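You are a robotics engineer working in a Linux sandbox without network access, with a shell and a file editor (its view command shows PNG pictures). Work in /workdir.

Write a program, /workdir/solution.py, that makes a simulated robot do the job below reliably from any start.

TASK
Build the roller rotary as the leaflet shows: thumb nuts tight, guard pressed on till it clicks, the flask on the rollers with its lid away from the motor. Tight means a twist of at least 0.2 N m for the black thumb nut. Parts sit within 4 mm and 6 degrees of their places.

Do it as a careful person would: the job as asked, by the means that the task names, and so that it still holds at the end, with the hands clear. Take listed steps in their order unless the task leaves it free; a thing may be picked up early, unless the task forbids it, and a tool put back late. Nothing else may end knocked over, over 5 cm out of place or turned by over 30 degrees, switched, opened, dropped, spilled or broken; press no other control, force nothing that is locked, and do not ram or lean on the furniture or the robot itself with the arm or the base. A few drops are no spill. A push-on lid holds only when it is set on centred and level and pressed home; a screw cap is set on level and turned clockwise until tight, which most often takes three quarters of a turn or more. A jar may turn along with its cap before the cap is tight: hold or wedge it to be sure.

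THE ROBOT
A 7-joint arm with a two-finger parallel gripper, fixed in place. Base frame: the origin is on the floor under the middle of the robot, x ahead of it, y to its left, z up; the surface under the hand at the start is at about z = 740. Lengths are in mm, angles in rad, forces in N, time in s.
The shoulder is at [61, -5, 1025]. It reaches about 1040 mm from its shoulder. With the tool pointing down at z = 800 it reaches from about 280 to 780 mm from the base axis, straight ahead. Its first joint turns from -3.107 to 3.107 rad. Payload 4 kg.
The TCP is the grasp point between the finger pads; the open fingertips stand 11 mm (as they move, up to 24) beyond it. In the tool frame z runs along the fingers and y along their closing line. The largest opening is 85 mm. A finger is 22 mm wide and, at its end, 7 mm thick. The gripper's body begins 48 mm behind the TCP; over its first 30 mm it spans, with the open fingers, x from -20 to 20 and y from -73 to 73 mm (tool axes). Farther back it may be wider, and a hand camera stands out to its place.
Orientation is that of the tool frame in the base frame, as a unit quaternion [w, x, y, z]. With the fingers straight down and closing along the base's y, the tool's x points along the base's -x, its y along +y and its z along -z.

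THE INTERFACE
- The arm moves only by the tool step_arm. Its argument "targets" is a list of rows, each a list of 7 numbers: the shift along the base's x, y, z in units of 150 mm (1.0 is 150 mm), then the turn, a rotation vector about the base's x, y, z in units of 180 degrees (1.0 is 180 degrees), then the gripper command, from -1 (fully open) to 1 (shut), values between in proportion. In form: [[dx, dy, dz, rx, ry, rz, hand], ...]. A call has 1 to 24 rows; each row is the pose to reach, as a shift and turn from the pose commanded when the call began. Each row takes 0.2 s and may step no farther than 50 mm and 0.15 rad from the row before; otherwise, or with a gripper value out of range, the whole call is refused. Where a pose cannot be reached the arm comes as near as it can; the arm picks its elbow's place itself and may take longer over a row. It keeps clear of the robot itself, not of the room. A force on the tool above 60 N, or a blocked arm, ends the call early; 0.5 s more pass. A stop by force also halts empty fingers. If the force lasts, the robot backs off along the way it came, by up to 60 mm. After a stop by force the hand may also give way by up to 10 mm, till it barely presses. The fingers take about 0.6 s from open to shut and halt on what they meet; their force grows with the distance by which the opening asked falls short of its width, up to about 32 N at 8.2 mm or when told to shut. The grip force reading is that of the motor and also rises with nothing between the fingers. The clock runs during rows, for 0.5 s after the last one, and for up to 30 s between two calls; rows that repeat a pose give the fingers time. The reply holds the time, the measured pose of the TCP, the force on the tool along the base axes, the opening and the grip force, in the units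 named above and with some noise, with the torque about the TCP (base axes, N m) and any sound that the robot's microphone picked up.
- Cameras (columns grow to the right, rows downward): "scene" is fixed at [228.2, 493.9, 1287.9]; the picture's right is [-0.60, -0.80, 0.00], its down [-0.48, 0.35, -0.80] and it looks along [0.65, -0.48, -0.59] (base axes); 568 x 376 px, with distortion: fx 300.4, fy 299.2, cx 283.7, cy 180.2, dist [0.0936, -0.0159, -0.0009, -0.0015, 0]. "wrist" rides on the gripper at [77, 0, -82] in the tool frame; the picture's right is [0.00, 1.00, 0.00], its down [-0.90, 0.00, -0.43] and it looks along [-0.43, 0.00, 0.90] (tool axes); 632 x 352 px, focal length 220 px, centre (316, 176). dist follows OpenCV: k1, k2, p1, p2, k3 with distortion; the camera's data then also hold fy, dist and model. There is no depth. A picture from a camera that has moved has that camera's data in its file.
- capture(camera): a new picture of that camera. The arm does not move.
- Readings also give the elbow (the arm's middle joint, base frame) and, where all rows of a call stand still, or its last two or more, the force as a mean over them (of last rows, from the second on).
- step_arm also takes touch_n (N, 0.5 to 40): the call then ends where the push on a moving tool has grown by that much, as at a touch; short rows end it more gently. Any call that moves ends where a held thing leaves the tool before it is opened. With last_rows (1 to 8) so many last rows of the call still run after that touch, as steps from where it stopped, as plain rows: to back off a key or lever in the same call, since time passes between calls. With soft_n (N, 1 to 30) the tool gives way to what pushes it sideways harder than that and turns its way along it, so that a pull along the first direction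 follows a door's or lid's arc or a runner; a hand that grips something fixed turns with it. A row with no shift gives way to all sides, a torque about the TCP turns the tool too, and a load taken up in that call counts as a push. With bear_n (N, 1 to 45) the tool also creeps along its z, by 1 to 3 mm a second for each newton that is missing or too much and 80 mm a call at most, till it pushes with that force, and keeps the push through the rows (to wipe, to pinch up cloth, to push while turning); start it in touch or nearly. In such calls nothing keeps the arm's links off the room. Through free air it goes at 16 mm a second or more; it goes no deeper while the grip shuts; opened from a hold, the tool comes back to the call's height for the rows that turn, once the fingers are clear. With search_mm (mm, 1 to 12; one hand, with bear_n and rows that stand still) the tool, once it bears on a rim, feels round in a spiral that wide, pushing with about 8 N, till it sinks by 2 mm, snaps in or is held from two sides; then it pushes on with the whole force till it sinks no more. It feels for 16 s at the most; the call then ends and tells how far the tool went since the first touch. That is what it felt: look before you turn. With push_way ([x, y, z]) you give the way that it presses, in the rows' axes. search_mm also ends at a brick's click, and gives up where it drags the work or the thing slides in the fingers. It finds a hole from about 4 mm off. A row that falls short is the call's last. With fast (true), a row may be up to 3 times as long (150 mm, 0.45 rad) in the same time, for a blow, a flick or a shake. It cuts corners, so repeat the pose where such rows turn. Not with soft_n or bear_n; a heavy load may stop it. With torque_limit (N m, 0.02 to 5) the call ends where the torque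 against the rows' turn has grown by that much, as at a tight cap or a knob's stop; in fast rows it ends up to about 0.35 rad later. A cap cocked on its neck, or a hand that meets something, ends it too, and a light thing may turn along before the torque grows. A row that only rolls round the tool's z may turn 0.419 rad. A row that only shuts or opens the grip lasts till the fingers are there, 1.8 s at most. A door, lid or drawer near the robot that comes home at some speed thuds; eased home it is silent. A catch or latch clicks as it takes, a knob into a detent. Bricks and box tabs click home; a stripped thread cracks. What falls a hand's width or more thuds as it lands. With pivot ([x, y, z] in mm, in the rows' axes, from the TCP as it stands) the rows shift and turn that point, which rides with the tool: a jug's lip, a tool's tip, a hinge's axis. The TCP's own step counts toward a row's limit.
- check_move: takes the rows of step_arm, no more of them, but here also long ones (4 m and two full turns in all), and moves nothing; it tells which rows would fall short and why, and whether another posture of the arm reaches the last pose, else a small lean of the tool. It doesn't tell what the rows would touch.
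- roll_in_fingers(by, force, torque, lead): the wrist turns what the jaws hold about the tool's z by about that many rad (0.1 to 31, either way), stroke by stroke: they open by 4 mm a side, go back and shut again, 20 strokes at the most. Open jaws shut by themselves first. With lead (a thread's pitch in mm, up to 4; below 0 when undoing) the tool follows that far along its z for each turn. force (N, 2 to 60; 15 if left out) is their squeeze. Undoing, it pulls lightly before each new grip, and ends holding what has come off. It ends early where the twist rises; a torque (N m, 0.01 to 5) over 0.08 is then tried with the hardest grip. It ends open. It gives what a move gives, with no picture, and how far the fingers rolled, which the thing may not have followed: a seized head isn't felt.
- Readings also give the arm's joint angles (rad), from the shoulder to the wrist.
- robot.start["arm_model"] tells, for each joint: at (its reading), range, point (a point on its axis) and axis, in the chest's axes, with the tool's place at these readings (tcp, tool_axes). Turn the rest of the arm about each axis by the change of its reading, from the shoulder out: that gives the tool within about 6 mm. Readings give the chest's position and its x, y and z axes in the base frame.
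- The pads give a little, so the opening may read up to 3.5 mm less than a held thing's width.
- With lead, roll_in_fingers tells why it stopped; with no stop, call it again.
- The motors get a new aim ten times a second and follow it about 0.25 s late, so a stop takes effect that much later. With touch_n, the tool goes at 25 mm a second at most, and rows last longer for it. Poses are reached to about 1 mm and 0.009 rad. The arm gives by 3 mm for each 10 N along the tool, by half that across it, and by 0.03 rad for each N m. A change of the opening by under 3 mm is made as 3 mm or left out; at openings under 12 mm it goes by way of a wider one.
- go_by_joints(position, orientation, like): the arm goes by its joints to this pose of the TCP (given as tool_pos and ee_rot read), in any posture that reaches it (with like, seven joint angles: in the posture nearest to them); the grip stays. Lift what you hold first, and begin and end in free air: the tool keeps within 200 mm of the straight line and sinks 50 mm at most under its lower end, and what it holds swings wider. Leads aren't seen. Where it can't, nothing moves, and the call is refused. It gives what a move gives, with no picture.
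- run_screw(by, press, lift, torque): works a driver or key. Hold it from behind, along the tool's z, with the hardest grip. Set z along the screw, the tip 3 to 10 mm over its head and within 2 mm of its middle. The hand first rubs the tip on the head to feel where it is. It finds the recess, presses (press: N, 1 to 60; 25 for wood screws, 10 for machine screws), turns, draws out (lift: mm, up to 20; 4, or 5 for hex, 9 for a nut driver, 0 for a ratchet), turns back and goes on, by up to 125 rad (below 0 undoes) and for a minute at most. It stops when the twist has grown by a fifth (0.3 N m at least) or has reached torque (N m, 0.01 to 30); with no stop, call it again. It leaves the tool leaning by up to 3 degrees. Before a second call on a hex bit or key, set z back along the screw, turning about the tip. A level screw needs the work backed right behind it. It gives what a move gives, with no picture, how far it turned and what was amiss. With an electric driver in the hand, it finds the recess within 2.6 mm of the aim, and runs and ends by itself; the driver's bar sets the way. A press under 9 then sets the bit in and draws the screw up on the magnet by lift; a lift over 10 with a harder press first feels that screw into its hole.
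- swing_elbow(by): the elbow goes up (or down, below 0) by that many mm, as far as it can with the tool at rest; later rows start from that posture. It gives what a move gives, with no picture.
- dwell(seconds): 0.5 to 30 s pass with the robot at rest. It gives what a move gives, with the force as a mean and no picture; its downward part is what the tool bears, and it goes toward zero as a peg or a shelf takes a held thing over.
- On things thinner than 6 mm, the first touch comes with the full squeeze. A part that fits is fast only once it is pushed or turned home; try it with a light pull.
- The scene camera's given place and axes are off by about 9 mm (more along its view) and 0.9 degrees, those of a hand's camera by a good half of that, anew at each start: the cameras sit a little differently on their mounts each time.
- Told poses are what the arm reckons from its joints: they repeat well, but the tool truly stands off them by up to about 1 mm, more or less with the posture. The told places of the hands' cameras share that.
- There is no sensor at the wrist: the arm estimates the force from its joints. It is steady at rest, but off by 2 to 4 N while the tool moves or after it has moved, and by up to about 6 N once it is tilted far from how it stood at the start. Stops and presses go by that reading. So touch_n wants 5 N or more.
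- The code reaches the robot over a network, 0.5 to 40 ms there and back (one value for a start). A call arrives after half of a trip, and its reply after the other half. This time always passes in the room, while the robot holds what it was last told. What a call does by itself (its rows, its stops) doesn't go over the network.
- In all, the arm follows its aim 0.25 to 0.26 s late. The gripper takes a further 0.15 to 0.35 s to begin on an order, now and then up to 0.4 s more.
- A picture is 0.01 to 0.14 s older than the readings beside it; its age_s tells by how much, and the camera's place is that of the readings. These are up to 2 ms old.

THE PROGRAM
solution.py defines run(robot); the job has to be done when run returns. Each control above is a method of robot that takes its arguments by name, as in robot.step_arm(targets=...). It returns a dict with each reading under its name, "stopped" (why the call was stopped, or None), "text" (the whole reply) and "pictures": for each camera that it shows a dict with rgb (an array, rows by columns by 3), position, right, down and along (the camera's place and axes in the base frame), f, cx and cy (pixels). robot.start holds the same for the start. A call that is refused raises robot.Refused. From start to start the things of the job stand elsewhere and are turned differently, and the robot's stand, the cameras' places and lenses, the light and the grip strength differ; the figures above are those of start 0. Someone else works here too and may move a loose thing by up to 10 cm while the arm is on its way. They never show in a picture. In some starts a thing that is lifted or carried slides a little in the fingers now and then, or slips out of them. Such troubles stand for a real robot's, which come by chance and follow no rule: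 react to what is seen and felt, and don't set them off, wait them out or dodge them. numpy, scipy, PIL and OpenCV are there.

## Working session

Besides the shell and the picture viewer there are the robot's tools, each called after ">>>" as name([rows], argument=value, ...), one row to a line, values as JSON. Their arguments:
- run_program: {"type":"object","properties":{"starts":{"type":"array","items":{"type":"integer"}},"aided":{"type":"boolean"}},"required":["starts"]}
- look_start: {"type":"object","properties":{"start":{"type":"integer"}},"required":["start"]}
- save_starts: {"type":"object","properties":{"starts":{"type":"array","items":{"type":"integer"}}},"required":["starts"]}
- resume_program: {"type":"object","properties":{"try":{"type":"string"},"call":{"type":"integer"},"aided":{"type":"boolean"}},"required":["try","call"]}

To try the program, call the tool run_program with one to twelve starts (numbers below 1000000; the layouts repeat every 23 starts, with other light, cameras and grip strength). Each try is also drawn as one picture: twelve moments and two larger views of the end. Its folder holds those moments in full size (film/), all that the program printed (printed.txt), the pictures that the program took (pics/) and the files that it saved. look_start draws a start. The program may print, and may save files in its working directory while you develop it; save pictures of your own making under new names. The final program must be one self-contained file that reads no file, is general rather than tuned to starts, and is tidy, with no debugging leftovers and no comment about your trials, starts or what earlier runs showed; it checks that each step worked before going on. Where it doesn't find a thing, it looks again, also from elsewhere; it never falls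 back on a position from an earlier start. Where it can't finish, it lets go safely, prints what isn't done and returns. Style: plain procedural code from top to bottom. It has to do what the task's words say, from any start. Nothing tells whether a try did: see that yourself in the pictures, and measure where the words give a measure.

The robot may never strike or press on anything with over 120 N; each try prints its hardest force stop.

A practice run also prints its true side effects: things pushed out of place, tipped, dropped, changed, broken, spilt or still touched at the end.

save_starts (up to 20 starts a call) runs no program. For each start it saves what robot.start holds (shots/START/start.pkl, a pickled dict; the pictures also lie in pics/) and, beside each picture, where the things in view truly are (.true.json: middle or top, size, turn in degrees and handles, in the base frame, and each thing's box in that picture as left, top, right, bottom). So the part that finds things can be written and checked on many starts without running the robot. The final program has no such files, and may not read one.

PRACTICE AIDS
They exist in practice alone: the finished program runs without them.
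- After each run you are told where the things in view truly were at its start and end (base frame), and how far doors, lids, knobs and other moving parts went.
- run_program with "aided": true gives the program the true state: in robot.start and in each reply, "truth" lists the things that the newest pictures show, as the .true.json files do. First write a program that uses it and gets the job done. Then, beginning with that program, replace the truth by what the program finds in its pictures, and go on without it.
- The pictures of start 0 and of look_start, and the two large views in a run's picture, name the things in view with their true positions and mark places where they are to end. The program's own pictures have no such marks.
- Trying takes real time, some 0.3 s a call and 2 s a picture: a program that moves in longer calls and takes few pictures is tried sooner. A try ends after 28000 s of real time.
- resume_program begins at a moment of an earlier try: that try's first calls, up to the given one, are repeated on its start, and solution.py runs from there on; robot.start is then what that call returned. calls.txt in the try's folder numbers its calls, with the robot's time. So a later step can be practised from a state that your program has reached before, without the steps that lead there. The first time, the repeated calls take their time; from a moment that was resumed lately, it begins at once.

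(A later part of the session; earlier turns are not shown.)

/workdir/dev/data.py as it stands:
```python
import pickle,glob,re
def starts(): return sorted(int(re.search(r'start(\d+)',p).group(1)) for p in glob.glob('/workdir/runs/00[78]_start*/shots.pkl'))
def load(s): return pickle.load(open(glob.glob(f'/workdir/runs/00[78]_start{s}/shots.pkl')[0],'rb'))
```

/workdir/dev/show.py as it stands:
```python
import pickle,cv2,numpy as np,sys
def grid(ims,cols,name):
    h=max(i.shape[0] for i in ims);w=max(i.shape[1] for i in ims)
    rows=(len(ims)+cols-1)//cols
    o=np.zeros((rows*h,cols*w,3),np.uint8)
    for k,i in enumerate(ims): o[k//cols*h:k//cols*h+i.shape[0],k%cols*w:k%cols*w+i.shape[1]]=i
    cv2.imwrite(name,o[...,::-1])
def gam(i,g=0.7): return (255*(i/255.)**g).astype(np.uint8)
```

```bash
cd /workdir && cat src/h_handle.py
```

```text
# ---------------------------------------------------------------- taking and putting

FIRST_TWIST = 2.4  # rad that a nut is turned before the fingers first open


def follow(part, view, shift):
    """Bring a part's pose up to date from one close picture, unless it is hidden there. Gives the change."""
    if not best_views([view], SHAPES[part.kind], part.at, 1, part):
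        return pose()
    reaches = (8, 5, 3, 2, 2) if shift > 1 else (5, 3, 2)
    at, likeness = refine(part.kind, part.at, [view], play(part.kind, shift), reaches, part, by_colour=False)
    trace("follow", part.kind, (at - part.at)[:3, 3], turn_between(part.at, at) / DEG, likeness)
    if likeness < 0.38:
        raise Trouble(f"the {part.kind} is not where it was")
    change, part.at = at @ inverse(part.at), at
    return change


def pick(part, take):
    """Take a part and lift it clear. It is looked at from above and once more from between the fingers.

    It is left where it is if it turns out to lie the other way round.
    """
    if abs(opening() - take.opening) > 3:
        set_opening(take.opening)
    above = take.tool @ pose(-75 * Z)
    view = look_from(shifted(above, Z * max(0, CARRY_HEIGHT - lowest(hand_shape(opening()), above))))
    point = apply(take.tool, Z * fingertip(take.width))
    change = follow(part, view, 2)
    if is_flipped(part, part.at, best_views([view], SHAPES[part.kind], part.at, 1, part)):
        part.at = part.at @ FLIPS[part.kind]
        return
    tool = drawn_in(pose(apply(change, point), Z * heading(change)) @ pose(-point) @ take.tool, 1.5)
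    ready = drawn_in(tool @ pose(-45 * Z))
    if not (slide(ready) and slide(tool, 15, touch_n=10)) and distance(now.tool, tool) > 2.5:
        raise Trouble(f"the hand met something on its way to the {part.kind}")
    follow(part, look(), 1)
    set_opening(0)
    if not take.width - 4.5 < now.reply["gripper_width"] < take.width + 3:
        set_opening(take.opening)
        raise Trouble(f"the grasp missed the {part.kind}")
    now.held, now.hold = part, between_pads(inverse(now.tool) @ part.at, part.kind, take.grasp)
    now.width = now.reply["gripper_width"]
    lift()


def lift():
    """Raise the held part straight up till it is clear of the loose parts, and of the rotary where it is over that."""
    part, body, at, built = now.held, SHAPES[now.held.kind], now.tool @ now.hold, rotary()
    under = built[np.linalg.norm(built[:, :2] - at[:2, 3], axis=1) < body.radius]
    rise = max(CARRY_HEIGHT, under[:, 2].max(initial=0) + 8) - min(lowest(body, at), lowest(hand_shape(opening()), now.tool))
    if not send([drawn_in(shifted(now.aim, Z * h)) for h in (4, 12, *np.linspace(25, max(rise, 30), 4))]):
        raise Trouble(f"the {part.kind} did not come up ({now.reply['stopped']})")


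def between_pads(hold, kind, grasp):
    """A part's pose in the hand once the pads have centred and squared it: the planned one, shifted and pitched."""
    planned, point = inverse(grasps(kind).tools[grasp]), grasps(kind).points[grasp]
    hold = nearest_alike(kind, hold, planned)
    square = pose(turn=Y * turn_between(planned, hold)[1]) @ planned
    return shifted(square, (apply(hold, point) - apply(square, point)) * (1, 0, 1))


def nearest_alike(kind, at, other):
    """Of the poses that look the same as this one, the one that is turned least from another."""
    best = max((at @ turn for turn in ALIKE[kind]), key=lambda p: np.trace(p[:3, :3].T @ other[:3, :3]))
    if kind in AXES:
        return best @ pose(turn=AXES[kind] * (turn_between(best, other) @ best[:3, :3] @ AXES[kind]))
    return best


def still_held():
    return now.held is not None and now.reply["gripper_width"] > now.width / 2


def check_hold(view):
    """Measure how the held part sits in the fingers; it may have slid or swung in them."""
    part, body = now.held, SHAPES[now.held.kind]
    if not still_held():
        raise Trouble(f"the {part.kind} slipped out of the fingers")
    to_camera, pinch = inverse(now.mount @ now.lens), pose(Z * (fingertip(opening()) - 8))
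    dim = part.kind == "nut"  # black between black fingers: its tilt and depth hardly show
    smooth = part.kind == "flask"  # only its ends show that it has slid lengthwise
    spread = [2, 0.5, 0.5, 0.004, 0.004, 0.004] if dim else [3, 0.7, 3, 0.006, 0.06, 0.006]

    def measure(shift, depth, pitch):
        def hold(x):
            return pinch @ pose(x[:3] + (shift, 0, depth), x[3:] + Y * pitch * DEG) @ inverse(pinch) @ now.hold

        x, met = fit(lambda x: [(view, body, to_camera @ hold(x), ())], spread, (8, 5, 3, 2, 2))
        return met, hold(x)

    met, hold = measure(0, 0, 0)
    if smooth or met < (0.55 if dim else 0.75):
        starts = itertools.product((0, -6, 6) + (-12, 12) * smooth, (0, 3, 6), (0,) if dim else (0, -8, 8, -18, 18))
        best = max((measure(*start) for start in starts), key=lambda m: m[0])
        met, hold = best if best[0] > met + 0.06 else (met, hold)
    if met < 0.5:
        raise Trouble(f"the {part.kind} does not sit in the fingers as it should")
    trace("held", met, (hold - now.hold)[:3, 3], turn_between(now.hold, hold) / DEG)
    now.hold, part.at = hold, view.told @ inverse(now.mount) @ hold


def tool_for(at, near):
    """The tool's pose that puts the held part there, turned as little as may be from a given one."""
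    return nearest_alike(now.held.kind, at, near @ now.hold) @ inverse(now.hold)


def let_go(width):
    """Open the fingers and draw them back."""
    if now.held:
        now.held.at, now.held = now.tool @ now.hold, None
    set_opening(width)
    send([drawn_in(now.aim @ pose(-Z * back)) for back in (4, 10, 20, 40, 60)])


def lay_down(part, put):
    """Put the held part down on the table."""
    travel(drawn_in(shifted(put.tool, Z * (CARRY_HEIGHT - TABLE))))
    check_hold(look())
    tool = tool_for(put.tool @ inverse(grasps(part.kind).tools[put.grasp]), put.tool)
    tool = shifted(tool, Z * (TABLE - lowest(SHAPES[part.kind], tool @ now.hold)))
    if not slide(shifted(tool, 45 * Z)):
        raise Trouble(f"the {part.kind} was not laid down ({now.reply['stopped']})")
    slide(shifted(tool, -2 * Z), 10, touch_n=6)
    if now.tool[2, 3] > tool[2, 3] + 5 or not still_held():
        raise Trouble(f"the {part.kind} was not laid down ({now.reply['stopped']})")
    let_go(put.opening)


def insert(part, seat, put):
    """Lower the held part into its seat. Where it catches on something, look again and try a little to one side."""
    travel(drawn_in(shifted(put.tool, Z * (seat.rise + 8))))
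    for aside in ((0, 0), (0.8, 0), (-1.5, 0), (2.2, 0), (0, 1.5), (0, -1.5)):
        view = look()
        check_hold(view)
        check_base(view)
        tool = tool_for(seat_pose(seat, seat.drop), put.tool) @ pose((*aside, 0))
        if not in_reach(shifted(tool, Z * seat.rise), -1):
            raise Trouble(f"the {part.kind} can't be brought to its seat as it is held")
        if not slide(shifted(tool, Z * seat.rise), 6):
            raise Trouble(f"the arm was stopped over the seat ({now.reply['stopped']})")
        slide(shifted(tool, -Z * seat.push), 10, touch_n=12)
        short = now.tool[2, 3] - tool[2, 3]
        trace("insert", part.kind, aside, "short", short, (now.tool - tool)[:2, 3], truly(part.kind, seat.place))
        if not still_held():
            raise Trouble(f"the {part.kind} slipped out of the fingers")
        if short < seat.slack and (part.kind != "nut" or short > -seat.slack and catch_thread()):
            return
        slide(drawn_in(shifted(tool, Z * (seat.rise + 8))))
    raise Trouble(f"the {part.kind} does not go into its seat")


def catch_thread():
    """Press the held nut on the stud's tip and turn it on. Tells whether it then withstands a light pull."""
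    pressed = shifted(now.tool @ now.hold, -3 * Z)
    turning = [pressed @ pose(turn=-Z * angle) @ inverse(now.hold) for angle in np.linspace(0, FIRST_TWIST, 7)]
    send(turning)
    level = now.tool[2, 3]
    slide(shifted(now.aim, Z * (level + 2.5 - now.aim[2, 3])))
    trace("pull", now.tool[2, 3] - level, readings())
    if now.tool[2, 3] < level + 1.5 and still_held():
        slide(shifted(now.aim, -2.5 * Z))
        return True
    send([shifted(tool, 6 * Z) for tool in turning[::-1]])
    return False


def drag(part):
    """Press the shut fingers lightly on a part and drag it toward free room."""
    tool, way = drag_way(part)
    set_opening(0)
    travel(shifted(tool, 25 * Z))
    if not slide(shifted(tool, -6 * Z), 4, touch_n=6):
        slide(shifted(now.aim, -3.5 * Z))
        trace("drag", (now.tool - tool)[:3, 3], way, readings())
        slide(shifted(now.aim, way), 5)
        part.at = shifted(part.at, way)


def bring(part, seat):
    """Bring a part into its seat, by way of the table where the grasp has to change. The fingers stay shut on it."""
    for _ in range(8):
        plan = route(part, seat)
        if plan is None:
            if seat.no_grasp:  # a second look has shown no grasp either
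                drag(part)
            seat.no_grasp = True
            raise Trouble(f"no grasp was found for the {part.kind} where it lay")
        take, put, stage = plan
        trace("route", part.kind, part.at[:3, 3], "stage" if stage else "direct", [np.r_[spin_and_lean(t.tool)][:3] / DEG for t in (take, put)], take.opening, put.opening)
        pick(part, take)
        if now.held and stage:
            lay_down(part, put)
        elif now.held:
            insert(part, seat, put)
            return put
    raise Trouble(f"the {part.kind} could not be brought into a good grasp")


def free_hand():
    """Get the hand empty and clear of everything, after a trouble."""
    if still_held():
        lift()
        put_aside(now.held)
    else:
        if now.held:
            at = now.tool @ now.hold
            now.held.at, now.held = shifted(at, Z * (TABLE - lowest(SHAPES[now.held.kind], at))), None
        send([drawn_in(now.aim @ pose(-Z * back)) for back in (8, 20, 40, 70)])
    set_opening(85)


def put_aside(part):
    """Lay the held part on a free patch of the table in whichever way it is nearest to lying, going down by touch."""
    spots, at = free_spots(obstacles(part), SHAPES[part.kind].radius), now.tool @ now.hold
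    ups = [turn[:3, :3] @ up for up, _ in LYING[part.kind] for turn in ALIKE[part.kind]]
    up = at[:3, :3] @ max(ups, key=lambda u: at[2, :3] @ u)
    spin, lean = spin_and_lean(pose(turn=unit(np.cross(up, Z)) * np.arccos(min(1, up[2]))) @ now.tool)
    lean = unit(lean) * min(np.linalg.norm(lean), 50 * DEG)
    tools = np.array([pose((*spot, TABLE + 60)) @ turn @ upright((0, 0, 0), spin, lean * share)
                      for spot in spots for share in (1, 0.5) for turn in turns_about(Z, 12)])
    tool = tools[(strain(tools, 56) + np.repeat([0, 3, 1, 4], 12)).argmin()]
    tool = shifted(tool, Z * (TABLE - lowest(SHAPES[part.kind], tool @ now.hold)))
    travel(shifted(tool, Z * (CARRY_HEIGHT - TABLE)))
    slide(shifted(tool, -10 * Z), 10, touch_n=6)
    let_go(min(85, now.width + 20))
```

```bash
cd /workdir && ls runs/039_start243 runs/039_start243/pics | head -150 | tr '\n' ' '; echo; wc -l runs/039_start243/calls.txt; tail -n 260 runs/039_start243/calls.txt | cut -c1-170 | head -120
```

```text
runs/039_start243: calls.txt film film.png pics printed.txt solution.py  runs/039_start243/pics: 000_scene.json 000_scene.png 000_wrist.json 000_wrist.png 004_wrist.json 004_wrist.png 006_wrist.json 006_wrist.png 009_wrist.json 009_wrist.png 011_wrist.json 011_wrist.png 014_wrist.json 014_wrist.png 018_wrist.json 018_wrist.png 020_wrist.json 020_wrist.png 024_wrist.json 024_wrist.png 026_wrist.json 026_wrist.png 029_wrist.json 029_wrist.png 032_wrist.json 032_wrist.png 034_wrist.json 034_wrist.png 038_wrist.json 038_wrist.png 042_wrist.json 042_wrist.png 045_wrist.json 045_wrist.png 052_wrist.json 052_wrist.png 058_wrist.json 058_wrist.png 062_wrist.json 062_wrist.png 065_wrist.json 065_wrist.png 070_wrist.json 070_wrist.png 076_wrist.json 076_wrist.png 080_wrist.json 080_wrist.png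 083_wrist.json 083_wrist.png 088_wrist.json 088_wrist.png 095_wrist.json 095_wrist.png 098_wrist.json 098_wrist.png 102_wrist.json 102_wrist.png 105_wrist.json 105_wrist.png 112_wrist.json 112_wrist.png 118_wrist.json 118_wrist.png 123_wrist.json 123_wrist.png 126_wrist.json 126_wrist.png 131_wrist.json 131_wrist.png 136_wrist.json 136_wrist.png 139_wrist.json 139_wrist.png 143_wrist.json 143_wrist.png 150_wrist.json 150_wrist.png 155_wrist.json 155_wrist.png 160_wrist.json 160_wrist.png 163_wrist.json 163_wrist.png 167_wrist.json 167_wrist.png 173_wrist.json 173_wrist.png 176_wrist.json 176_wrist.png 179_wrist.json 179_wrist.png 184_wrist.json 184_wrist.png 204_wrist.json 204_wrist.png 206_wrist.json 206_wrist.png 209_wrist.json 209_wrist.png 214_wrist.json 214_wrist.png 234_wrist.json 234_wrist.png 236_wrist.json 236_wrist.png 239_wrist.json 239_wrist.png 243_wrist.json 243_wrist.png 250_wrist.json 250_wrist.png 253_wrist.json 253_wrist.png 257_wrist.json 257_wrist.png 277_wrist.json 277_wrist.png 279_wrist.json 279_wrist.png 282_wrist.json 282_wrist.png 286_wrist.json 286_wrist.png 306_wrist.json 306_wrist.png 309_wrist.json 309_wrist.png 312_wrist.json 312_wrist.png 316_wrist.json 316_wrist.png 323_wrist.json 323_wrist.png 326_wrist.json 326_wrist.png 335_wrist.json 335_wrist.png 338_wrist.json 338_wrist.png 342_wrist.json 
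569 runs/039_start243/calls.txt
310 1276.7 s step_arm
311 1278.4 s step_arm
312 1280.5 s step_arm
313 1285.4 s step_arm
314 1286.6 s swing_elbow
315 1286.6 s capture
316 1287.6 s step_arm
317 1289.9 s step_arm
318 1290.0 s capture
319 1291.5 s step_arm
320 1293.3 s step_arm
321 1296.5 s step_arm
322 1296.5 s capture
323 1297.7 s step_arm
324 1301.3 s step_arm
325 1302.9 s step_arm
326 1304.4 s step_arm
327 1304.4 s capture
328 1306.4 s step_arm
329 1307.5 s step_arm
330 1310.2 s step_arm
331 1310.9 s step_arm
332 1311.6 s step_arm
333 1312.4 s step_arm
334 1313.1 s step_arm
335 1313.8 s step_arm
336 1314.5 s step_arm
337 1315.3 s step_arm
338 1316.0 s step_arm
339 1316.7 s step_arm
340 1317.5 s step_arm
341 1318.2 s step_arm
342 1318.9 s step_arm
343 1319.6 s step_arm
344 1320.4 s step_arm
345 1321.1 s step_arm
346 1321.8 s step_arm
347 1322.5 s step_arm
348 1323.3 s step_arm
349 1324.0 s step_arm
350 1324.8 s step_arm
351 1325.5 s step_arm
352 1326.8 s step_arm
353 1328.7 s step_arm
354 1328.8 s capture
355 1330.3 s step_arm
356 1331.4 s step_arm
357 1334.6 s step_arm
358 1334.6 s capture
359 1340.0 s step_arm
360 1340.9 s step_arm
361 1341.0 s capture
362 1343.0 s step_arm
363 1345.1 s step_arm
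364 1347.8 s step_arm
365 1348.5 s step_arm
366 1349.2 s step_arm
367 1350.0 s step_arm
368 1350.7 s step_arm
369 1351.4 s step_arm
370 1352.2 s step_arm
371 1352.9 s step_arm
372 1353.6 s step_arm
373 1354.3 s step_arm
374 1355.1 s step_arm
375 1355.8 s step_arm
376 1356.5 s step_arm
377 1357.2 s step_arm
378 1358.0 s step_arm
379 1358.7 s step_arm
380 1359.4 s step_arm
381 1360.2 s step_arm
382 1360.9 s step_arm
383 1361.6 s step_arm
384 1362.3 s step_arm
385 1363.1 s step_arm
386 1364.4 s step_arm
387 1366.3 s step_arm
388 1366.3 s capture
389 1367.8 s step_arm
390 1369.0 s step_arm
391 1370.5 s step_arm
392 1370.5 s capture
393 1376.0 s step_arm
394 1376.9 s step_arm
395 1376.9 s capture
396 1378.9 s step_arm
397 1381.2 s step_arm
398 1382.2 s swing_elbow
399 1385.0 s step_arm
400 1385.7 s step_arm
401 1386.4 s step_arm
402 1387.1 s step_arm
403 1387.8 s step_arm
404 1388.6 s step_arm
405 1389.3 s step_arm
406 1390.0 s step_arm
407 1390.8 s step_arm
408 1391.5 s step_arm
409 1392.2 s step_arm
410 1392.9 s step_arm
411 1393.7 s step_arm
412 1394.4 s step_arm
413 1395.1 s step_arm
414 1395.8 s step_arm
415 1396.6 s step_arm
416 1397.3 s step_arm
417 1398.0 s step_arm
418 1398.7 s step_arm
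419 1399.5 s step_arm
420 1400.2 s step_arm
421 1401.5 s step_arm
422 1403.5 s step_arm
423 1403.5 s capture
424 1405.0 s step_arm
425 1406.1 s step_arm
426 1407.6 s step_arm
427 1407.6 s capture
428 1413.0 s step_arm
429 1414.0 s step_arm
```

```bash
cd /workdir && cat src/d_arm.py && cat dev/chk.py
```

```text
# ---------------------------------------------------------------- the arm

SHOULDER, UPPER_ARM, FOREARM, HAND_LENGTH = np.array([60.0, 0.0, 1024.8]), 420.8, 314.3, 309.5
MOST_BEND = 1.98  # of the wrist
DOWN = pose(turn=Y * np.pi)


def wrist_of(tools):
    return tools[..., :3, 3] - HAND_LENGTH * tools[..., :3, 2] - SHOULDER


def posture(tools):
    """The joint angles, with the elbow up, for one pose of the tool or an array of them."""
    wrist = wrist_of(tools)
    span = np.linalg.norm(wrist, axis=-1)
    first = np.arctan2(wrist[..., 1], wrist[..., 0])
    elbow = np.arccos(np.clip((span ** 2 - UPPER_ARM ** 2 - FOREARM ** 2) / (2 * UPPER_ARM * FOREARM), -1, 1))
    second = np.arccos(wrist[..., 2] / span) - np.arctan2(FOREARM * np.sin(elbow), UPPER_ARM + FOREARM * np.cos(elbow))
    c, s, cp, sp = (f(a)[..., None] for a in (first, second + elbow) for f in (np.cos, np.sin))
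    x, y, up = (tools[..., k, :3] for k in range(3))
    ahead, left = c * x + s * y, c * y - s * x
    across, along = cp * ahead - sp * up, sp * ahead + cp * up
    return np.stack([first, second, 0 * first, elbow, -np.arctan2(left[..., 2], across[..., 2]),
                     np.arccos(np.clip(along[..., 2], -1, 1)), -np.arctan2(-along[..., 1], along[..., 0])], -1)


def in_reach(tools, slack=3.0):
    wrist, angles = wrist_of(tools), np.abs(posture(tools))
    span = np.linalg.norm(wrist, axis=-1)
    return ((265 < span) & (span < UPPER_ARM + FOREARM - slack) & (wrist[..., 0] > 120) & (angles[..., 4] < 1.4) &
            (0.2 < angles[..., 5]) & (angles[..., 6] < 2.6))


def drawn_in(tool, slack=3.0):
    """The pose, moved level toward the robot as far as it takes to reach it."""
    wrist = wrist_of(tool)
    excess = np.hypot(*wrist[:2]) - np.sqrt((UPPER_ARM + FOREARM - slack) ** 2 - wrist[2] ** 2)
    return shifted(tool, -unit(wrist * (1, 1, 0)) * max(excess, 0))


def upright(xyz, spin, lean=(0, 0, 0)):
    """A pose with the fingers down, spun about the vertical and then leaned by a rotation vector."""
    return pose(xyz, lean) @ pose(turn=Z * spin) @ DOWN


def spin_and_lean(tool):
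    axis = np.cross(-Z, tool[:3, 2])
    lean = unit(axis) * np.arctan2(np.linalg.norm(axis), -tool[2, 2])
    return heading(pose(turn=-lean) @ tool @ DOWN), lean


def note(reply, aim=None):
    """Keep the newest readings, and the pose last commanded where that is known."""
    w, x, y, z = reply["ee_rot"]
    now.reply, now.tool = reply, pose(reply["tool_pos"], Rotation.from_quat([x, y, z, w]).as_matrix())
    now.aim = now.tool if aim is None or reply["stopped"] else aim
    now.heard += reply.get("heard") or ""
    return reply


def send(poses, **options):
    """Run the tool through poses. Tells whether it got to the end unstopped."""
    poses = [p for a, b in zip([now.aim, *poses], poses) for p in line(a, b, 48)]
    while poses:
        batch, poses = poses[:24], poses[24:]
        rows = [[*map(float, (p[:3, 3] - now.aim[:3, 3]) / 150), *map(float, turn_between(now.aim, p) / np.pi), now.grip]
                for p in batch]
        note(now.robot.step_arm(targets=rows, **options), batch[-1])
        trace("send", len(batch), options, (now.tool - batch[-1])[:3, 3], turn_between(batch[-1], now.tool) * 1000, readings())
        if now.reply["stopped"]:
            return False
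        if distance(now.tool, now.aim) > 15 and np.linalg.norm(now.reply["force"]) < 9:  # out of reach
            now.aim = now.tool
            return False
    return True


def line(start, end, stride):
    turn = turn_between(start, end)
    count = int(max(distance(start, end) / stride, np.linalg.norm(turn) / 0.14)) + 1
    return [pose(start[:3, 3] + (end - start)[:3, 3] * k, pose(turn=turn * k)[:3, :3] @ start[:3, :3])
            for k in np.arange(1, count + 1) / count]


def slide(end, stride=25, **options):
    """Move the tool straight to a pose. Tells whether it got there unstopped."""
    return send(line(now.aim, end, stride), **options)


def swing(start, end, straighten):
    """Poses from start to end that spin the hand the way round that its last joint allows; it may straighten up between."""
    (spin_a, lean_a), (spin_b, lean_b) = spin_and_lean(start), spin_and_lean(end)
    a, b = np.array(now.reply["joint angles"]), posture(end)
    expected = b[0] + b[4] + b[6] - (a[0] + a[4] + a[6] - a[2] * np.cos(a[1]))
    spin = expected + wrap(spin_b - spin_a - expected)
    pace = 4 if straighten else 1
    tilt = pace * max(np.linalg.norm(lean_a), np.linalg.norm(lean_b)) if straighten else np.linalg.norm(lean_b - lean_a)
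    count = int(max(distance(start, end) / 40, (abs(spin) + tilt) / 0.13)) + 1
    return [drawn_in(upright(start[:3, 3] + (end - start)[:3, 3] * k, spin_a + spin * k,
                             lean_a * max(0, 1 - pace * k) + lean_b * max(0, 1 - pace * (1 - k))))
            for k in np.arange(1, count + 1) / count]


def by_joints(tool):
    x, y, z, w = Rotation.from_matrix(tool[:3, :3]).as_quat().tolist()
    note(now.robot.go_by_joints(position=tool[:3, 3].tolist(), orientation=[w, x, y, z], like=posture(tool).tolist()))


def unwind():
    """Where the arm has wound itself into an odd posture, raise the hand and bring the arm back by its joints."""
    angles = now.reply["joint angles"]
    if angles[5] < 0 or abs(angles[2]) > 1.5:
        slide(drawn_in(shifted(now.aim, Z * max(0, 1030 - now.aim[2, 3]))))
        by_joints(upright((480, now.tool[1, 3] / 2, 1060), np.pi))


def set_opening(width):
    now.grip = float(np.clip(1 - width / 42.5, -1, 1))
    send([now.aim] * 3)


def opening():
    return round(float(np.clip(now.reply["gripper_width"], 0, 85)))
import numpy as np
# base, motor, 2 blocks, 2 bars, 2 rollers, flask, 4 nuts, guard: x y [yaw], from the run's reply
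D={224:"648 140 93;654 42 93;651 92 -177;642 257 -177;650 92 3;641 256 3;626 164 93;668 166 94;646 175 93;599 254;608 90;694 95;685 259;652 66 93",
225:"603 45 -95;612 141 -95;607 92 175;593 -72 175;592 -72 174;606 91 175;622 17 -95;580 21 -95;600 9 -95;650 88;550 -68;564 95;636 -76;609 118 -95",
226:"574 -22 -84;564 75 -84;585 -138 -174;569 26 6;585 -138 -174;568 25 6;598 -45 -84;556 -47 -84;578 -56 -84;628 -134;612 30;526 21;543 -142;566 52 -84",
227:"643 138 86;636 41 86;651 255 -4;640 91 -4;651 255 176;639 92 176;666 162 86;624 164 86;646 173 86;609 258;683 88;597 94;694 252;638 64 86",
228:"676 15 -89;674 112 -89;676 62 1;678 -102 -179;675 62 1;678 -101 1;698 -10 -89;655 -10 -89;677 -19 -89;632 61;718 63;721 -101;635 -103;675 89 -89",
229:"630 137 92;634 40 92;625 254 2;632 90 3;625 254 3;631 90 3;608 162 92;650 164 93;629 172 93;668 256;675 92;589 88;582 252;633 63 92",
230:"619 123 -93;625 219 -93;622 169 177;612 6 176;612 5 177;621 169 -3;597 98 -93;639 96 -93;617 86 -93;570 8;655 3;579 172;665 167;623 196 -93",
231:"618 106 -77;597 201 -77;608 152 13;644 -8 -167;644 -8 -167;607 152 13;645 87 -77;604 77 -77;627 71 -77;686 2;602 -18;566 142;650 161;602 178 -77",
232:"658 -40 -90;658 58 -90;658 8 180;658 -156 0;658 8 180;658 -156 180;679 -64 -90;637 -64 -90;658 -75 -90;615 -157;701 -157;701 7;615 7;658 34 -89",
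233:"625 46 -92;629 143 -92;627 93 178;621 -71 178;626 93 -2;621 -71 178;646 19 -92;604 21 -92;625 10 -92;670 91;584 94;578 -70;664 -73;628 120 -91",
234:"708 165 -104;731 259 -104;679 52 166;720 211 -14;719 211 -14;678 52 -14;722 136 -104;681 146 -104;699 131 -104;761 200;720 41;637 62;677 221;726 236 -104",
235:"608 10 -90;609 107 -90;609 57 180;609 -106 180;608 57 -180;608 -106 0;630 -15 -90;588 -15 -90;609 -26 -90;651 57;565 57;651 -107;565 -107;608 84 -90"}
K=['motor']+['block']*2+['bar']*2+['roller']*2+['flask']+['nut']*4+['guard']
S=dict(motor=[(-97.4,0)],block=[(-47.4,0),(116.8,0)],bar=[(-47.4,0),(116.8,0)],roller=[(26,21),(26,-21)],flask=[(34.8,0)],nut=[(x,y) for x in(-47.4,116.8) for y in(43,-43)],guard=[(-74.4,0)])
for s,t in D.items():
    b,*P=[list(map(float,p.split())) for p in t.split(';')]; a=np.radians(b[2]); R=np.array([[np.cos(a),np.sin(a)],[-np.sin(a),np.cos(a)]])
    e=[np.linalg.norm(np.array(S[k])-R@(np.array(p[:2])-b[:2]),axis=1).min() for k,p in zip(K,P)]
    y=[abs((p[2]-b[2])%180-90) if k in('bar','block') else abs((p[2]-b[2]+180)%360-180) for k,p in zip(K,P) if k!='nut']
    print(s,'worst',round(max(e),1),'mm',K[int(np.argmax(e))],max(y),'deg')
```

```bash
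cd /workdir && cat dev/env.py | head -80; ls runs/039_start243/pics | grep png | tail -50 | tr '\n' ' '; echo; ls runs/039_start246/pics | grep png | tail -70 | tr '\n' ' '; cat build.py
```

```text
import sys,pickle,time,glob
for f in sorted(glob.glob('/workdir/src/*.py')): exec(compile(open(f).read(),f,'exec'))
from show import grid,gam
from data import starts,load
np.set_printoptions(suppress=True,precision=2,linewidth=170)
def rectv(v,frame,w,h,s,g=.7):
    cam=v.told@now.lens
    a,b=np.meshgrid((np.arange(int(w*s))+.5)/s-w/2,(np.arange(int(h*s))+.5)/s-h/2)
    q=project(v,apply(inverse(cam)@frame,np.stack([a,-b,0*a],-1))).astype(np.float32)
    im=gam(cv2.remap(v.rgb,q,None,cv2.INTER_CUBIC),g); st=10 if s>2.5 else 50
    for k in range(-int(w/2/st)*st,int(w/2)+1,st):
        x=int((k+w/2)*s); cv2.line(im,(x,0),(x,10),(255,255,0)); cv2.putText(im,str(k),(x-8,22),0,.35,(255,255,0))
    for k in range(-int(h/2/st)*st,int(h/2)+1,st):
        y=int((h/2-k)*s); cv2.line(im,(0,y),(10,y),(255,255,0)); cv2.putText(im,str(k),(12,y+4),0,.35,(255,255,0))
    return im
def overlay(v,items,s=3,crop=True,g=.7,mask=False):
    im=gam(v.rgb,g)
    if mask: im[...,0][~v.clear]=np.minimum(im[...,0][~v.clear].astype(int)+60,255)
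    im=cv2.resize(im,None,fx=s,fy=s,interpolation=cv2.INTER_CUBIC); allp=[np.zeros((0,2))]
    for body,where in items:
        _,px,_=outline(v,body,inverse(v.told@now.lens)@where,()); allp.append(px)
        for p in px: cv2.circle(im,tuple(np.rint(((p+.5)*s-.5)*16).astype(int)),12,(0,255,0),-1,cv2.LINE_AA,4)
    allp=np.vstack(allp)
    if crop and len(allp):
        lo=np.maximum(allp.min(0)-12,0)*s; hi=(allp.max(0)+12)*s
        im=im[int(lo[1]):int(hi[1]),int(lo[0]):int(hi[0])]
    return im
NAMES={'rotary base':'base','drive motor':'motor','bearing block':'block','keeper bar':'bar','blue roller':'roller','steel flask':'flask','black thumb nut':'nut','wheel guard':'guard','roller rest':'rest','rotary leaflet':'leaflet'}
def setup(s):
    cal=pickle.load(open('/workdir/dev/cal.pkl','rb')); now.lens,B=cal[s]; now.calibrated=True
    sh,tr=load(s); now.mounts=[]; V=[(note(r),make_view(p,85))[1] for p,r in sh]; T={}
    for x in tr:
        k=NAMES.get(x['name']) or ('leaflet' if 'leaflet' in x['name'] else None)
        if k: T.setdefault(k,[]).append(x)
    return V,T,B
def tpose(k,x):
    P=pose(x['centre'],Z*x['yaw']*DEG)
    if k=='guard': return pose(x['centre'],Z*(x['yaw']+180)*DEG)@pose(turn=-Y*90*DEG)@pose((0,0,-33))
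    if k=='motor': P=P@pose((-12,0,0))
    if k in('base','block','nut','rest','leaflet'): P[2,3]=740
    return P
def nud(P,x): return pose(P[:3,3]+x[:3],x[3:6])@pose(turn=P[:3,:3])
def near(V,P,n=3):
    def q(v):
        c=inverse(camera(v))@P; px=project(v,c[:3,3]); 
        ok=c[2,3]>30 and (px>10).all() and (px<v.size-10).all() and v.clear[int(px[1]),int(px[0])]
        return np.linalg.norm(c[:3,3]) if ok else 1e9
    return [v for v in sorted(V,key=q)[:n] if q(v)<1e9]
LOUD=[0]
def trace(*a):
    if LOUD[0]: print(*a)
def truly(*a): return ""
def runview(run,n):
    d=pickle.load(open(glob.glob(f'/workdir/runs/{run}*/v{n:03d}.pkl')[0],'rb')); now.lens=d['lens']; now.calibrated=d['calibrated']
    rgb=cv2.imdecode(d['jpg'],1); R=d['told']; now.tool=d["tool"]; now.heard=""
    if getattr(now,'run',None)!=run: now.mounts=[]; now.run=run
    v=make_view(dict(right=R[:3,0],down=R[:3,1],along=R[:3,2],position=R[:3,3],rgb=rgb,f=d['f'],cx=d['centre'][0]+.5,cy=d['centre'][1]+.5),d['opening'])
    now.things=[SimpleNamespace(kind=k,at=at,done=dn) for k,at,dn,h in d['things']]; now.held=None; now.tool=d['tool']; now.hold=d['hold']
    for t,x in zip(now.things,d['things']):
        if x[3]: now.held=t; t.at=v.told@inverse(now.mount)@d['hold']
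        if t.kind=='base': now.base=t
    now.truth=d.get('truth')
    return v
now.heard=''
def crop(v,kinds,P,s=3,w=400,h=300,g=.7):
    c=np.clip(project(v,(inverse(camera(v))@P)[:3,3]),0,v.size).astype(int)*s
    im=np.pad(overlay(v,[(SHAPES[k],a) for k,a in kinds],s,crop=False,g=g),((h,h),(w,w),(0,0)))
    return im[c[1]+h//2:c[1]+h//2+h,c[0]+w//2:c[0]+w//2+w]
def sheet(ims,n,f='/tmp/q.png'):
    ims=list(ims)
    while len(ims)%n: ims.append(ims[-1]*0)
    cv2.imwrite(f,np.vstack([np.hstack(ims[k:k+n]) for k in range(0,len(ims),n)])[...,::-1])
236_wrist.png 239_wrist.png 243_wrist.png 250_wrist.png 253_wrist.png 257_wrist.png 277_wrist.png 279_wrist.png 282_wrist.png 286_wrist.png 306_wrist.png 309_wrist.png 312_wrist.png 316_wrist.png 323_wrist.png 326_wrist.png 335_wrist.png 338_wrist.png 342_wrist.png 345_wrist.png 350_wrist.png 358_wrist.png 361_wrist.png 366_wrist.png 371_wrist.png 398_wrist.png 402_wrist.png 405_wrist.png 433_wrist.png 437_wrist.png 440_wrist.png 468_wrist.png 472_wrist.png 475_wrist.png 504_wrist.png 508_wrist.png 511_wrist.png 537_wrist.png 541_wrist.png 544_wrist.png 571_wrist.png 576_wrist.png 579_wrist.png 594_wrist.png 598_wrist.png 601_wrist.png 605_wrist.png 610_wrist.png 613_wrist.png 616_wrist.png 
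263_wrist.png 265_wrist.png 268_wrist.png 273_wrist.png 293_wrist.png 295_wrist.png 298_wrist.png 302_wrist.png 323_wrist.png 325_wrist.png 328_wrist.png 332_wrist.png 352_wrist.png 356_wrist.png 359_wrist.png 363_wrist.png 370_wrist.png 373_wrist.png 380_wrist.png 384_wrist.png 387_wrist.png 390_wrist.png 394_wrist.png 397_wrist.png 401_wrist.png 404_wrist.png 409_wrist.png 413_wrist.png 417_wrist.png 420_wrist.png 424_wrist.png 427_wrist.png 431_wrist.png 434_wrist.png 438_wrist.png 441_wrist.png 446_wrist.png 449_wrist.png 454_wrist.png 457_wrist.png 461_wrist.png 464_wrist.png 468_wrist.png 471_wrist.png 476_wrist.png 479_wrist.png 484_wrist.png 487_wrist.png 491_wrist.png 494_wrist.png 499_wrist.png 502_wrist.png 506_wrist.png 509_wrist.png 514_wrist.png 517_wrist.png 521_wrist.png 524_wrist.png 529_wrist.png 536_wrist.png 539_wrist.png 543_wrist.png 548_wrist.png 561_wrist.png 565_wrist.png 568_wrist.png 574_wrist.png 579_wrist.png 582_wrist.png 585_wrist.png """build.py dev|final: joins src/*.py into solution.py"""
import glob,re,sys
parts=[open(f).read().strip('\n') for f in sorted(glob.glob('/workdir/src/*.py'))]
if sys.argv[1]=='dev':
    parts.insert(1,open('/workdir/dev/tracing.py').read())
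    parts+=[open(f).read() for f in sys.argv[2:]]
text='\n\n\n'.join(parts)+'\n'
if sys.argv[1]=='dev': text+='\n_run=run\ndef run(robot): _run(_Spy(robot))\n'
if sys.argv[1]=='final':
    text=re.sub(r'(?m)^ *trace(_view)?\(.*\n','',text)
compile(text,'solution.py','exec')
open('/workdir/solution.py','w').write(text)
print(len(text.split('\n')),'lines')
```

```bash
cd /workdir && for f in $(ls -d runs/0[23]*/log.txt | tail -60); do n=$(grep -c '^ *[0-9.]* *press\|press ' $f); l=$(grep 'press ' $f | tail -1 | cut -c1-200); echo "$f $n $l"; done
```

```text
runs/020_start154/log.txt 5 [1180|2086] press -2.29 F[-7, -2, 19] w0.0 j[0.2, 0.8, -0.1, 1.3, 0.1, 1.0, -0.4]  {'heard': 'snap'}
runs/020_start156/log.txt 6 [1320|2234] press -0.69 F[-8, -2, 15] w0.0 j[0.2, 0.8, -0.1, 1.4, 0.0, 1.0, -0.3]  {'heard': 'snap'}
runs/020_start157/log.txt 7 [1225|2255] press -0.19 F[-8, -1, 22] w0.0 j[0.2, 0.7, 0.1, 1.6, -0.1, 0.9, 0.1]  {'heard': 'snap'}
runs/020_start160/log.txt 9 [1386|2175] press -0.09 F[-9, 0, 25] w0.0 j[0.1, 0.8, -0.1, 1.3, 0.1, 1.0, -0.1]  {'heard': 'snap'}
runs/021_start147/log.txt 0 
runs/022_start161/log.txt 0 
runs/022_start164/log.txt 5 [2378|2071] press -1.19 F[-4, 0, 16] w0.0 j[0.3, 0.8, 0.2, 1.3, -0.2, 1.0, -0.1]  {'heard': 'snap'}
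runs/022_start167/log.txt 0 
runs/022_start170/log.txt 0 
runs/022_start173/log.txt 0 
runs/022_start176/log.txt 7 [1464|1269] press 0.71 F[-4, -3, 15] w0.0 j[0.5, 1.1, 0.5, 0.6, -0.4, 1.4, -0.2]  {'heard': 'snap'}
runs/023_start167/log.txt 0 
runs/024_start161/log.txt 0 
runs/025_start170/log.txt 0 
runs/026_start162/log.txt 7 [1046|935] press -0.09 F[-4, 0, 21] w0.0 j[0.2, 0.8, -0.3, 1.3, 0.3, 1.0, -0.3]  {'heard': 'snap'}
runs/026_start165/log.txt 0 
runs/026_start168/log.txt 10 [1078|973] press 0.11 F[-6, -7, 25] w0.0 j[0.3, 0.9, -0.0, 1.0, 0.0, 1.2, -0.3]  {'heard': 'snap'}
runs/026_start171/log.txt 7 [1108|1042] press -0.49 F[-8, -1, 19] w0.0 j[-0.1, 1.0, -0.1, 1.0, 0.1, 1.2, -0.2]  {'heard': 'snap'}
runs/026_start174/log.txt 0 
runs/026_start177/log.txt 8 [1346|1250] press -0.59 F[-5, 0, 23] w0.0 j[0.5, 0.8, 0.3, 1.3, -0.2, 1.0, -0.2]  {'heard': 'snap'}
runs/027_start174/log.txt 7 [1218|759] press -0.59 F[-5, -2, 18] w0.0 j[0.4, 0.9, 0.1, 1.2, -0.1, 1.1, -0.5]  {'heard': 'snap'}
runs/028_start165/log.txt 8 [983|602] press 0.61 F[-4, -1, 19] w0.0 j[0.3, 1.2, -0.4, 0.4, 0.3, 1.5, 2.5]  {'heard': 'snap'}
runs/029_start200/log.txt 7 [1311|2355] press -0.89 F[-8, -1, 22] w0.0 j[0.3, 0.8, -0.0, 1.3, 0.0, 1.0, -0.4]  {'heard': 'snap'}
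runs/029_start201/log.txt 8 [1291|2346] press -0.69 F[-5, -1, 23] w0.0 j[-0.1, 0.9, -0.4, 1.2, 0.4, 1.1, -0.3]  {'heard': 'snap'}
runs/029_start202/log.txt 6 [1360|2549] press -0.69 F[-5, -1, 18] w0.0 j[0.3, 0.8, 0.2, 1.4, -0.2, 1.0, -0.2]  {'heard': 'snap'}
runs/029_start203/log.txt 6 [1272|2476] press -0.59 F[-2, 1, 17] w0.0 j[0.2, 0.7, 0.2, 1.6, -0.1, 0.9, 0.1]  {'heard': 'snap'}
runs/029_start204/log.txt 5 [1321|2358] press -0.59 F[-4, -2, 14] w0.0 j[0.0, 0.8, -0.2, 1.3, 0.1, 1.0, -0.3]  {'heard': 'snap'}
runs/029_start205/log.txt 11 [1377|2470] press -1.69 F[-10, -3, 29] w0.0 j[0.2, 0.9, 0.1, 1.1, -0.1, 1.1, -0.0]  {'heard': 'snap'}
runs/029_start206/log.txt 9 [1308|2664] press -0.39 F[-8, -1, 25] w0.0 j[0.2, 0.8, 0.1, 1.3, -0.1, 1.0, 0.0]  {'heard': 'snap'}
runs/029_start207/log.txt 11 [1284|2342] press -0.69 F[-12, -4, 29] w0.0 j[0.3, 0.9, 0.0, 1.2, -0.0, 1.1, -0.4]  {'heard': 'snap'}
runs/029_start208/log.txt 9 [1191|2115] press -0.69 F[-7, -4, 24] w0.0 j[0.3, 0.8, 0.0, 1.3, -0.0, 1.0, -0.1]  {'heard': 'snap'}
runs/029_start209/log.txt 9 [1217|2292] press -0.39 F[-8, 0, 27] w0.0 j[0.2, 0.9, 0.2, 1.2, -0.2, 1.1, 0.1]  {'heard': 'snap'}
runs/029_start210/log.txt 5 [1352|2359] press -0.39 F[-4, 0, 12] w0.0 j[0.4, 0.8, 0.3, 1.3, -0.3, 1.1, -0.1]  {'heard': 'snap'}
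runs/029_start211/log.txt 6 [1386|2293] press -0.29 F[-3, -2, 12] w0.0 j[0.3, 1.2, -0.2, 0.5, 0.2, 1.5, 2.5]  {'heard': 'snap'}
runs/031_start217/log.txt 12 [1470|2451] press -0.79 F[-12, 2, 30] w0.0 j[-0.1, 1.0, -0.0, 1.0, 0.0, 1.2, -0.1]  {'heard': 'snap'}
runs/031_start221/log.txt 26 [2621|3124] press -1.09 F[-20, -4, 46] w0.0 j[0.4, 1.1, 0.4, 0.8, -0.3, 1.3, -1.7]  {'heard': 'snap'}
runs/031_start222/log.txt 29 [1350|1886] press -0.99 F[-17, -6, 42] w0.0 j[0.2, 1.1, -0.4, 0.6, 0.4, 1.4, 1.1]  {'heard': 'snap'}
runs/031_start223/log.txt 0 
runs/032_start221/log.txt 0 
runs/033_start222/log.txt 0 
runs/034_start217/log.txt 10 [1290|2132] press -0.79 F[-6, 0, 24] w0.0 j[-0.2, 1.0, -0.3, 1.0, 0.3, 1.2, -0.3]  {'heard': 'snap'}
runs/034_start221/log.txt 11 [1252|1940] press -0.99 F[-5, -2, 24] w0.0 j[0.3, 1.1, -0.1, 0.8, 0.1, 1.3, -0.3]  {'heard': 'snap'}
runs/034_start222/log.txt 10 [1278|1923] press -0.59 F[-5, -1, 21] w0.0 j[0.5, 1.1, 0.4, 0.7, -0.4, 1.4, -0.2]  {'heard': 'snap'}
runs/034_start223/log.txt 6 [1252|1918] press -0.99 F[-5, -1, 17] w0.0 j[0.3, 0.8, -0.1, 1.3, 0.1, 1.0, -0.4]  {'heard': 'snap'}
runs/035_start180/log.txt 0 
runs/035_start183/log.txt 0 
runs/035_start186/log.txt 0 
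runs/035_start189/log.txt 0 
runs/035_start192/log.txt 0 
runs/035_start195/log.txt 0 
runs/036_start183/log.txt 0 
runs/036_start186/log.txt 6 [1218|1416] press -0.79 F[-5, 0, 16] w0.0 j[0.2, 0.9, 0.3, 1.2, -0.3, 1.1, 0.1]  {'heard': 'snap'}
runs/036_start192/log.txt 5 [1358|1619] press -0.69 F[-3, -2, 13] w0.0 j[0.3, 1.0, 0.3, 0.9, -0.2, 1.2, -0.1]  {'heard': 'snap'}
runs/036_start195/log.txt 0 
runs/037_start171/log.txt 7 [1491|2589] press -0.59 F[-4, 0, 18] w0.0 j[0.0, 1.0, 0.3, 1.0, -0.3, 1.2, 0.0]  {'heard': 'snap'}
runs/037_start177/log.txt 8 [1282|2284] press -0.39 F[-5, -2, 24] w0.0 j[0.4, 0.8, 0.1, 1.3, -0.1, 1.0, -0.2]  {'heard': 'snap'}
runs/037_start180/log.txt 0 
runs/037_start183/log.txt 0 
runs/037_start189/log.txt 0 
runs/037_start195/log.txt 0 
```

```bash
cd /workdir && python build.py dev && cat dev/tracing.py && grep -n 'press ' runs/031_start221/log.txt | cut -c1-150 | tail -30
```

```text
1778 lines
import pickle,time
np.set_printoptions(suppress=True,precision=2,linewidth=220)
_log=[None]; _t0=time.time(); _views=[]
def _f(a):
    if isinstance(a,(float,np.floating)): return f'{a:.2f}'
    return str(a)
def trace(*a):
    if _log[0] is None: _log[0]=open('log.txt','w',buffering=1)
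    print(f"[{getattr(now,'reply',{}).get('t',0):.0f}|{time.time()-_t0:.0f}]",*map(_f,a),file=_log[0])
def readings():
    r=now.reply
    extra={k:v for k,v in r.items() if 'heard' in k and v}
    return f"F{np.round(r['force']).astype(int).tolist()} w{r['gripper_width']} j{np.round(r['joint angles'],1).tolist()} {r['stopped'] or ''} {extra or ''}"
def trace_view(v):
    _views.append(1); n=len(_views)
    trace('view',n,'call',_calls[0])
    pickle.dump(dict(jpg=cv2.imencode('.png',v.rgb)[1],told=v.told,f=v.f,centre=v.centre,opening=v.opening,lens=now.lens,calibrated=now.calibrated,tool=now.tool,truth=_T.get('last'),
        things=[(t.kind,t.at,t.done,t is now.held) for t in now.things],hold=getattr(now,'hold',None)),open(f'v{n:03d}.pkl','wb'))

_N={'drive motor':'motor','bearing block':'block','keeper bar':'bar','blue roller':'roller','steel flask':'flask','black thumb nut':'nut','wheel guard':'guard','rotary base':'base'}
_T={}
def truly(kind,place):
    tr=_T.get('last') or []
    b=[x for x in tr if _N.get(x['name'])=='base']; c=[x for x in tr if _N.get(x['name'])==kind]
    if not b or not c: return ''
    B=pose((*b[0]['centre'][:2],740),Z*b[0]['yaw']*DEG); mid=apply(place,(SHAPES[kind].corners.min(0)+SHAPES[kind].corners.max(0))/2)
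    return 'TRUE',min((apply(inverse(B),x['centre'])-mid for x in c),key=np.linalg.norm).round(1).tolist()

_calls=[0]
class _Spy:
    def __init__(s,r): s._r=r; s.start=r.start; s.Refused=r.Refused
    def __getattr__(s,k):
        def f(**a):
            r=getattr(s._r,k)(**a); _calls[0]+=1
            if k=='capture': _T['last']=r.get('truth')
            if r.get('heard'): trace('HEARD',r['heard'])
            return r
        return f
1377:[2577|3049] press 0.61 F[0, 1, 2] w0.0 j[0.4, 1.1, 0.4, 0.8, -0.4, 1.4, -0.1]  
1379:[2578|3051] press 0.51 F[0, 1, 4] w0.0 j[0.4, 1.1, 0.4, 0.8, -0.4, 1.4, -0.1]  
1381:[2579|3054] press 0.51 F[-1, 1, 7] w0.0 j[0.4, 1.1, 0.4, 0.8, -0.4, 1.4, -0.1]  
1383:[2580|3056] press 0.41 F[-1, 1, 9] w0.0 j[0.4, 1.1, 0.4, 0.8, -0.4, 1.4, -0.1]  
1385:[2580|3059] press 0.11 F[-2, 1, 12] w0.0 j[0.4, 1.1, 0.4, 0.8, -0.4, 1.4, -0.1]  
1387:[2581|3061] press 0.11 F[-2, 1, 14] w0.0 j[0.4, 1.1, 0.4, 0.8, -0.4, 1.4, -0.1]  
1389:[2582|3063] press 0.21 F[-3, 1, 16] w0.0 j[0.4, 1.1, 0.4, 0.8, -0.4, 1.4, -0.1]  
1412:[2608|3085] press 0.41 F[0, 1, 2] w0.0 j[0.4, 1.1, 0.4, 0.7, -0.3, 1.4, -1.7]  
1414:[2608|3087] press 0.41 F[-1, 0, 4] w0.0 j[0.4, 1.1, 0.4, 0.7, -0.3, 1.4, -1.7]  
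1416:[2609|3089] press 0.31 F[-1, 0, 6] w0.0 j[0.4, 1.1, 0.4, 0.7, -0.3, 1.4, -1.7]  
1418:[2610|3092] press 0.21 F[-2, 0, 9] w0.0 j[0.4, 1.1, 0.4, 0.8, -0.3, 1.4, -1.7]  
1420:[2611|3094] press 0.21 F[-3, 0, 11] w0.0 j[0.4, 1.1, 0.4, 0.8, -0.3, 1.4, -1.7]  
1422:[2611|3096] press 0.11 F[-5, 0, 14] w0.0 j[0.4, 1.1, 0.4, 0.7, -0.3, 1.4, -1.7]  
1424:[2612|3098] press 0.01 F[-6, -1, 17] w0.0 j[0.4, 1.1, 0.4, 0.8, -0.3, 1.3, -1.7]  
1426:[2613|3101] press 0.01 F[-7, -1, 20] w0.0 j[0.4, 1.1, 0.4, 0.8, -0.3, 1.3, -1.7]  
1428:[2614|3102] press -0.09 F[-7, -1, 20] w0.0 j[0.4, 1.1, 0.4, 0.8, -0.3, 1.3, -1.7]  
1430:[2614|3104] press -0.09 F[-8, -2, 23] w0.0 j[0.4, 1.1, 0.4, 0.8, -0.3, 1.3, -1.7]  
1432:[2615|3106] press -0.09 F[-10, -2, 27] w0.0 j[0.4, 1.1, 0.4, 0.8, -0.3, 1.3, -1.7]  
1434:[2616|3109] press -0.09 F[-11, -3, 28] w0.0 j[0.4, 1.1, 0.4, 0.8, -0.3, 1.3, -1.7]  
1436:[2616|3111] press -0.09 F[-11, -2, 31] w0.0 j[0.4, 1.1, 0.4, 0.8, -0.3, 1.3, -1.7]  
1438:[2617|3113] press -0.09 F[-13, -4, 34] w0.0 j[0.4, 1.1, 0.4, 0.8, -0.3, 1.3, -1.7]  
1440:[2618|3115] press -0.19 F[-13, -3, 36] w0.0 j[0.4, 1.1, 0.4, 0.8, -0.3, 1.3, -1.7]  
1442:[2619|3117] press -0.19 F[-16, -4, 39] w0.0 j[0.4, 1.1, 0.4, 0.8, -0.3, 1.3, -1.7]  
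1444:[2619|3120] press -0.29 F[-17, -4, 41] w0.0 j[0.4, 1.1, 0.4, 0.8, -0.3, 1.3, -1.7]  
1446:[2620|3122] press -0.29 F[-18, -5, 44] w0.0 j[0.4, 1.1, 0.4, 0.8, -0.3, 1.3, -1.7]  
1449:[2621|3124] press -1.09 F[-20, -4, 46] w0.0 j[0.4, 1.1, 0.4, 0.8, -0.3, 1.3, -1.7]  {'heard': 'snap'}
```

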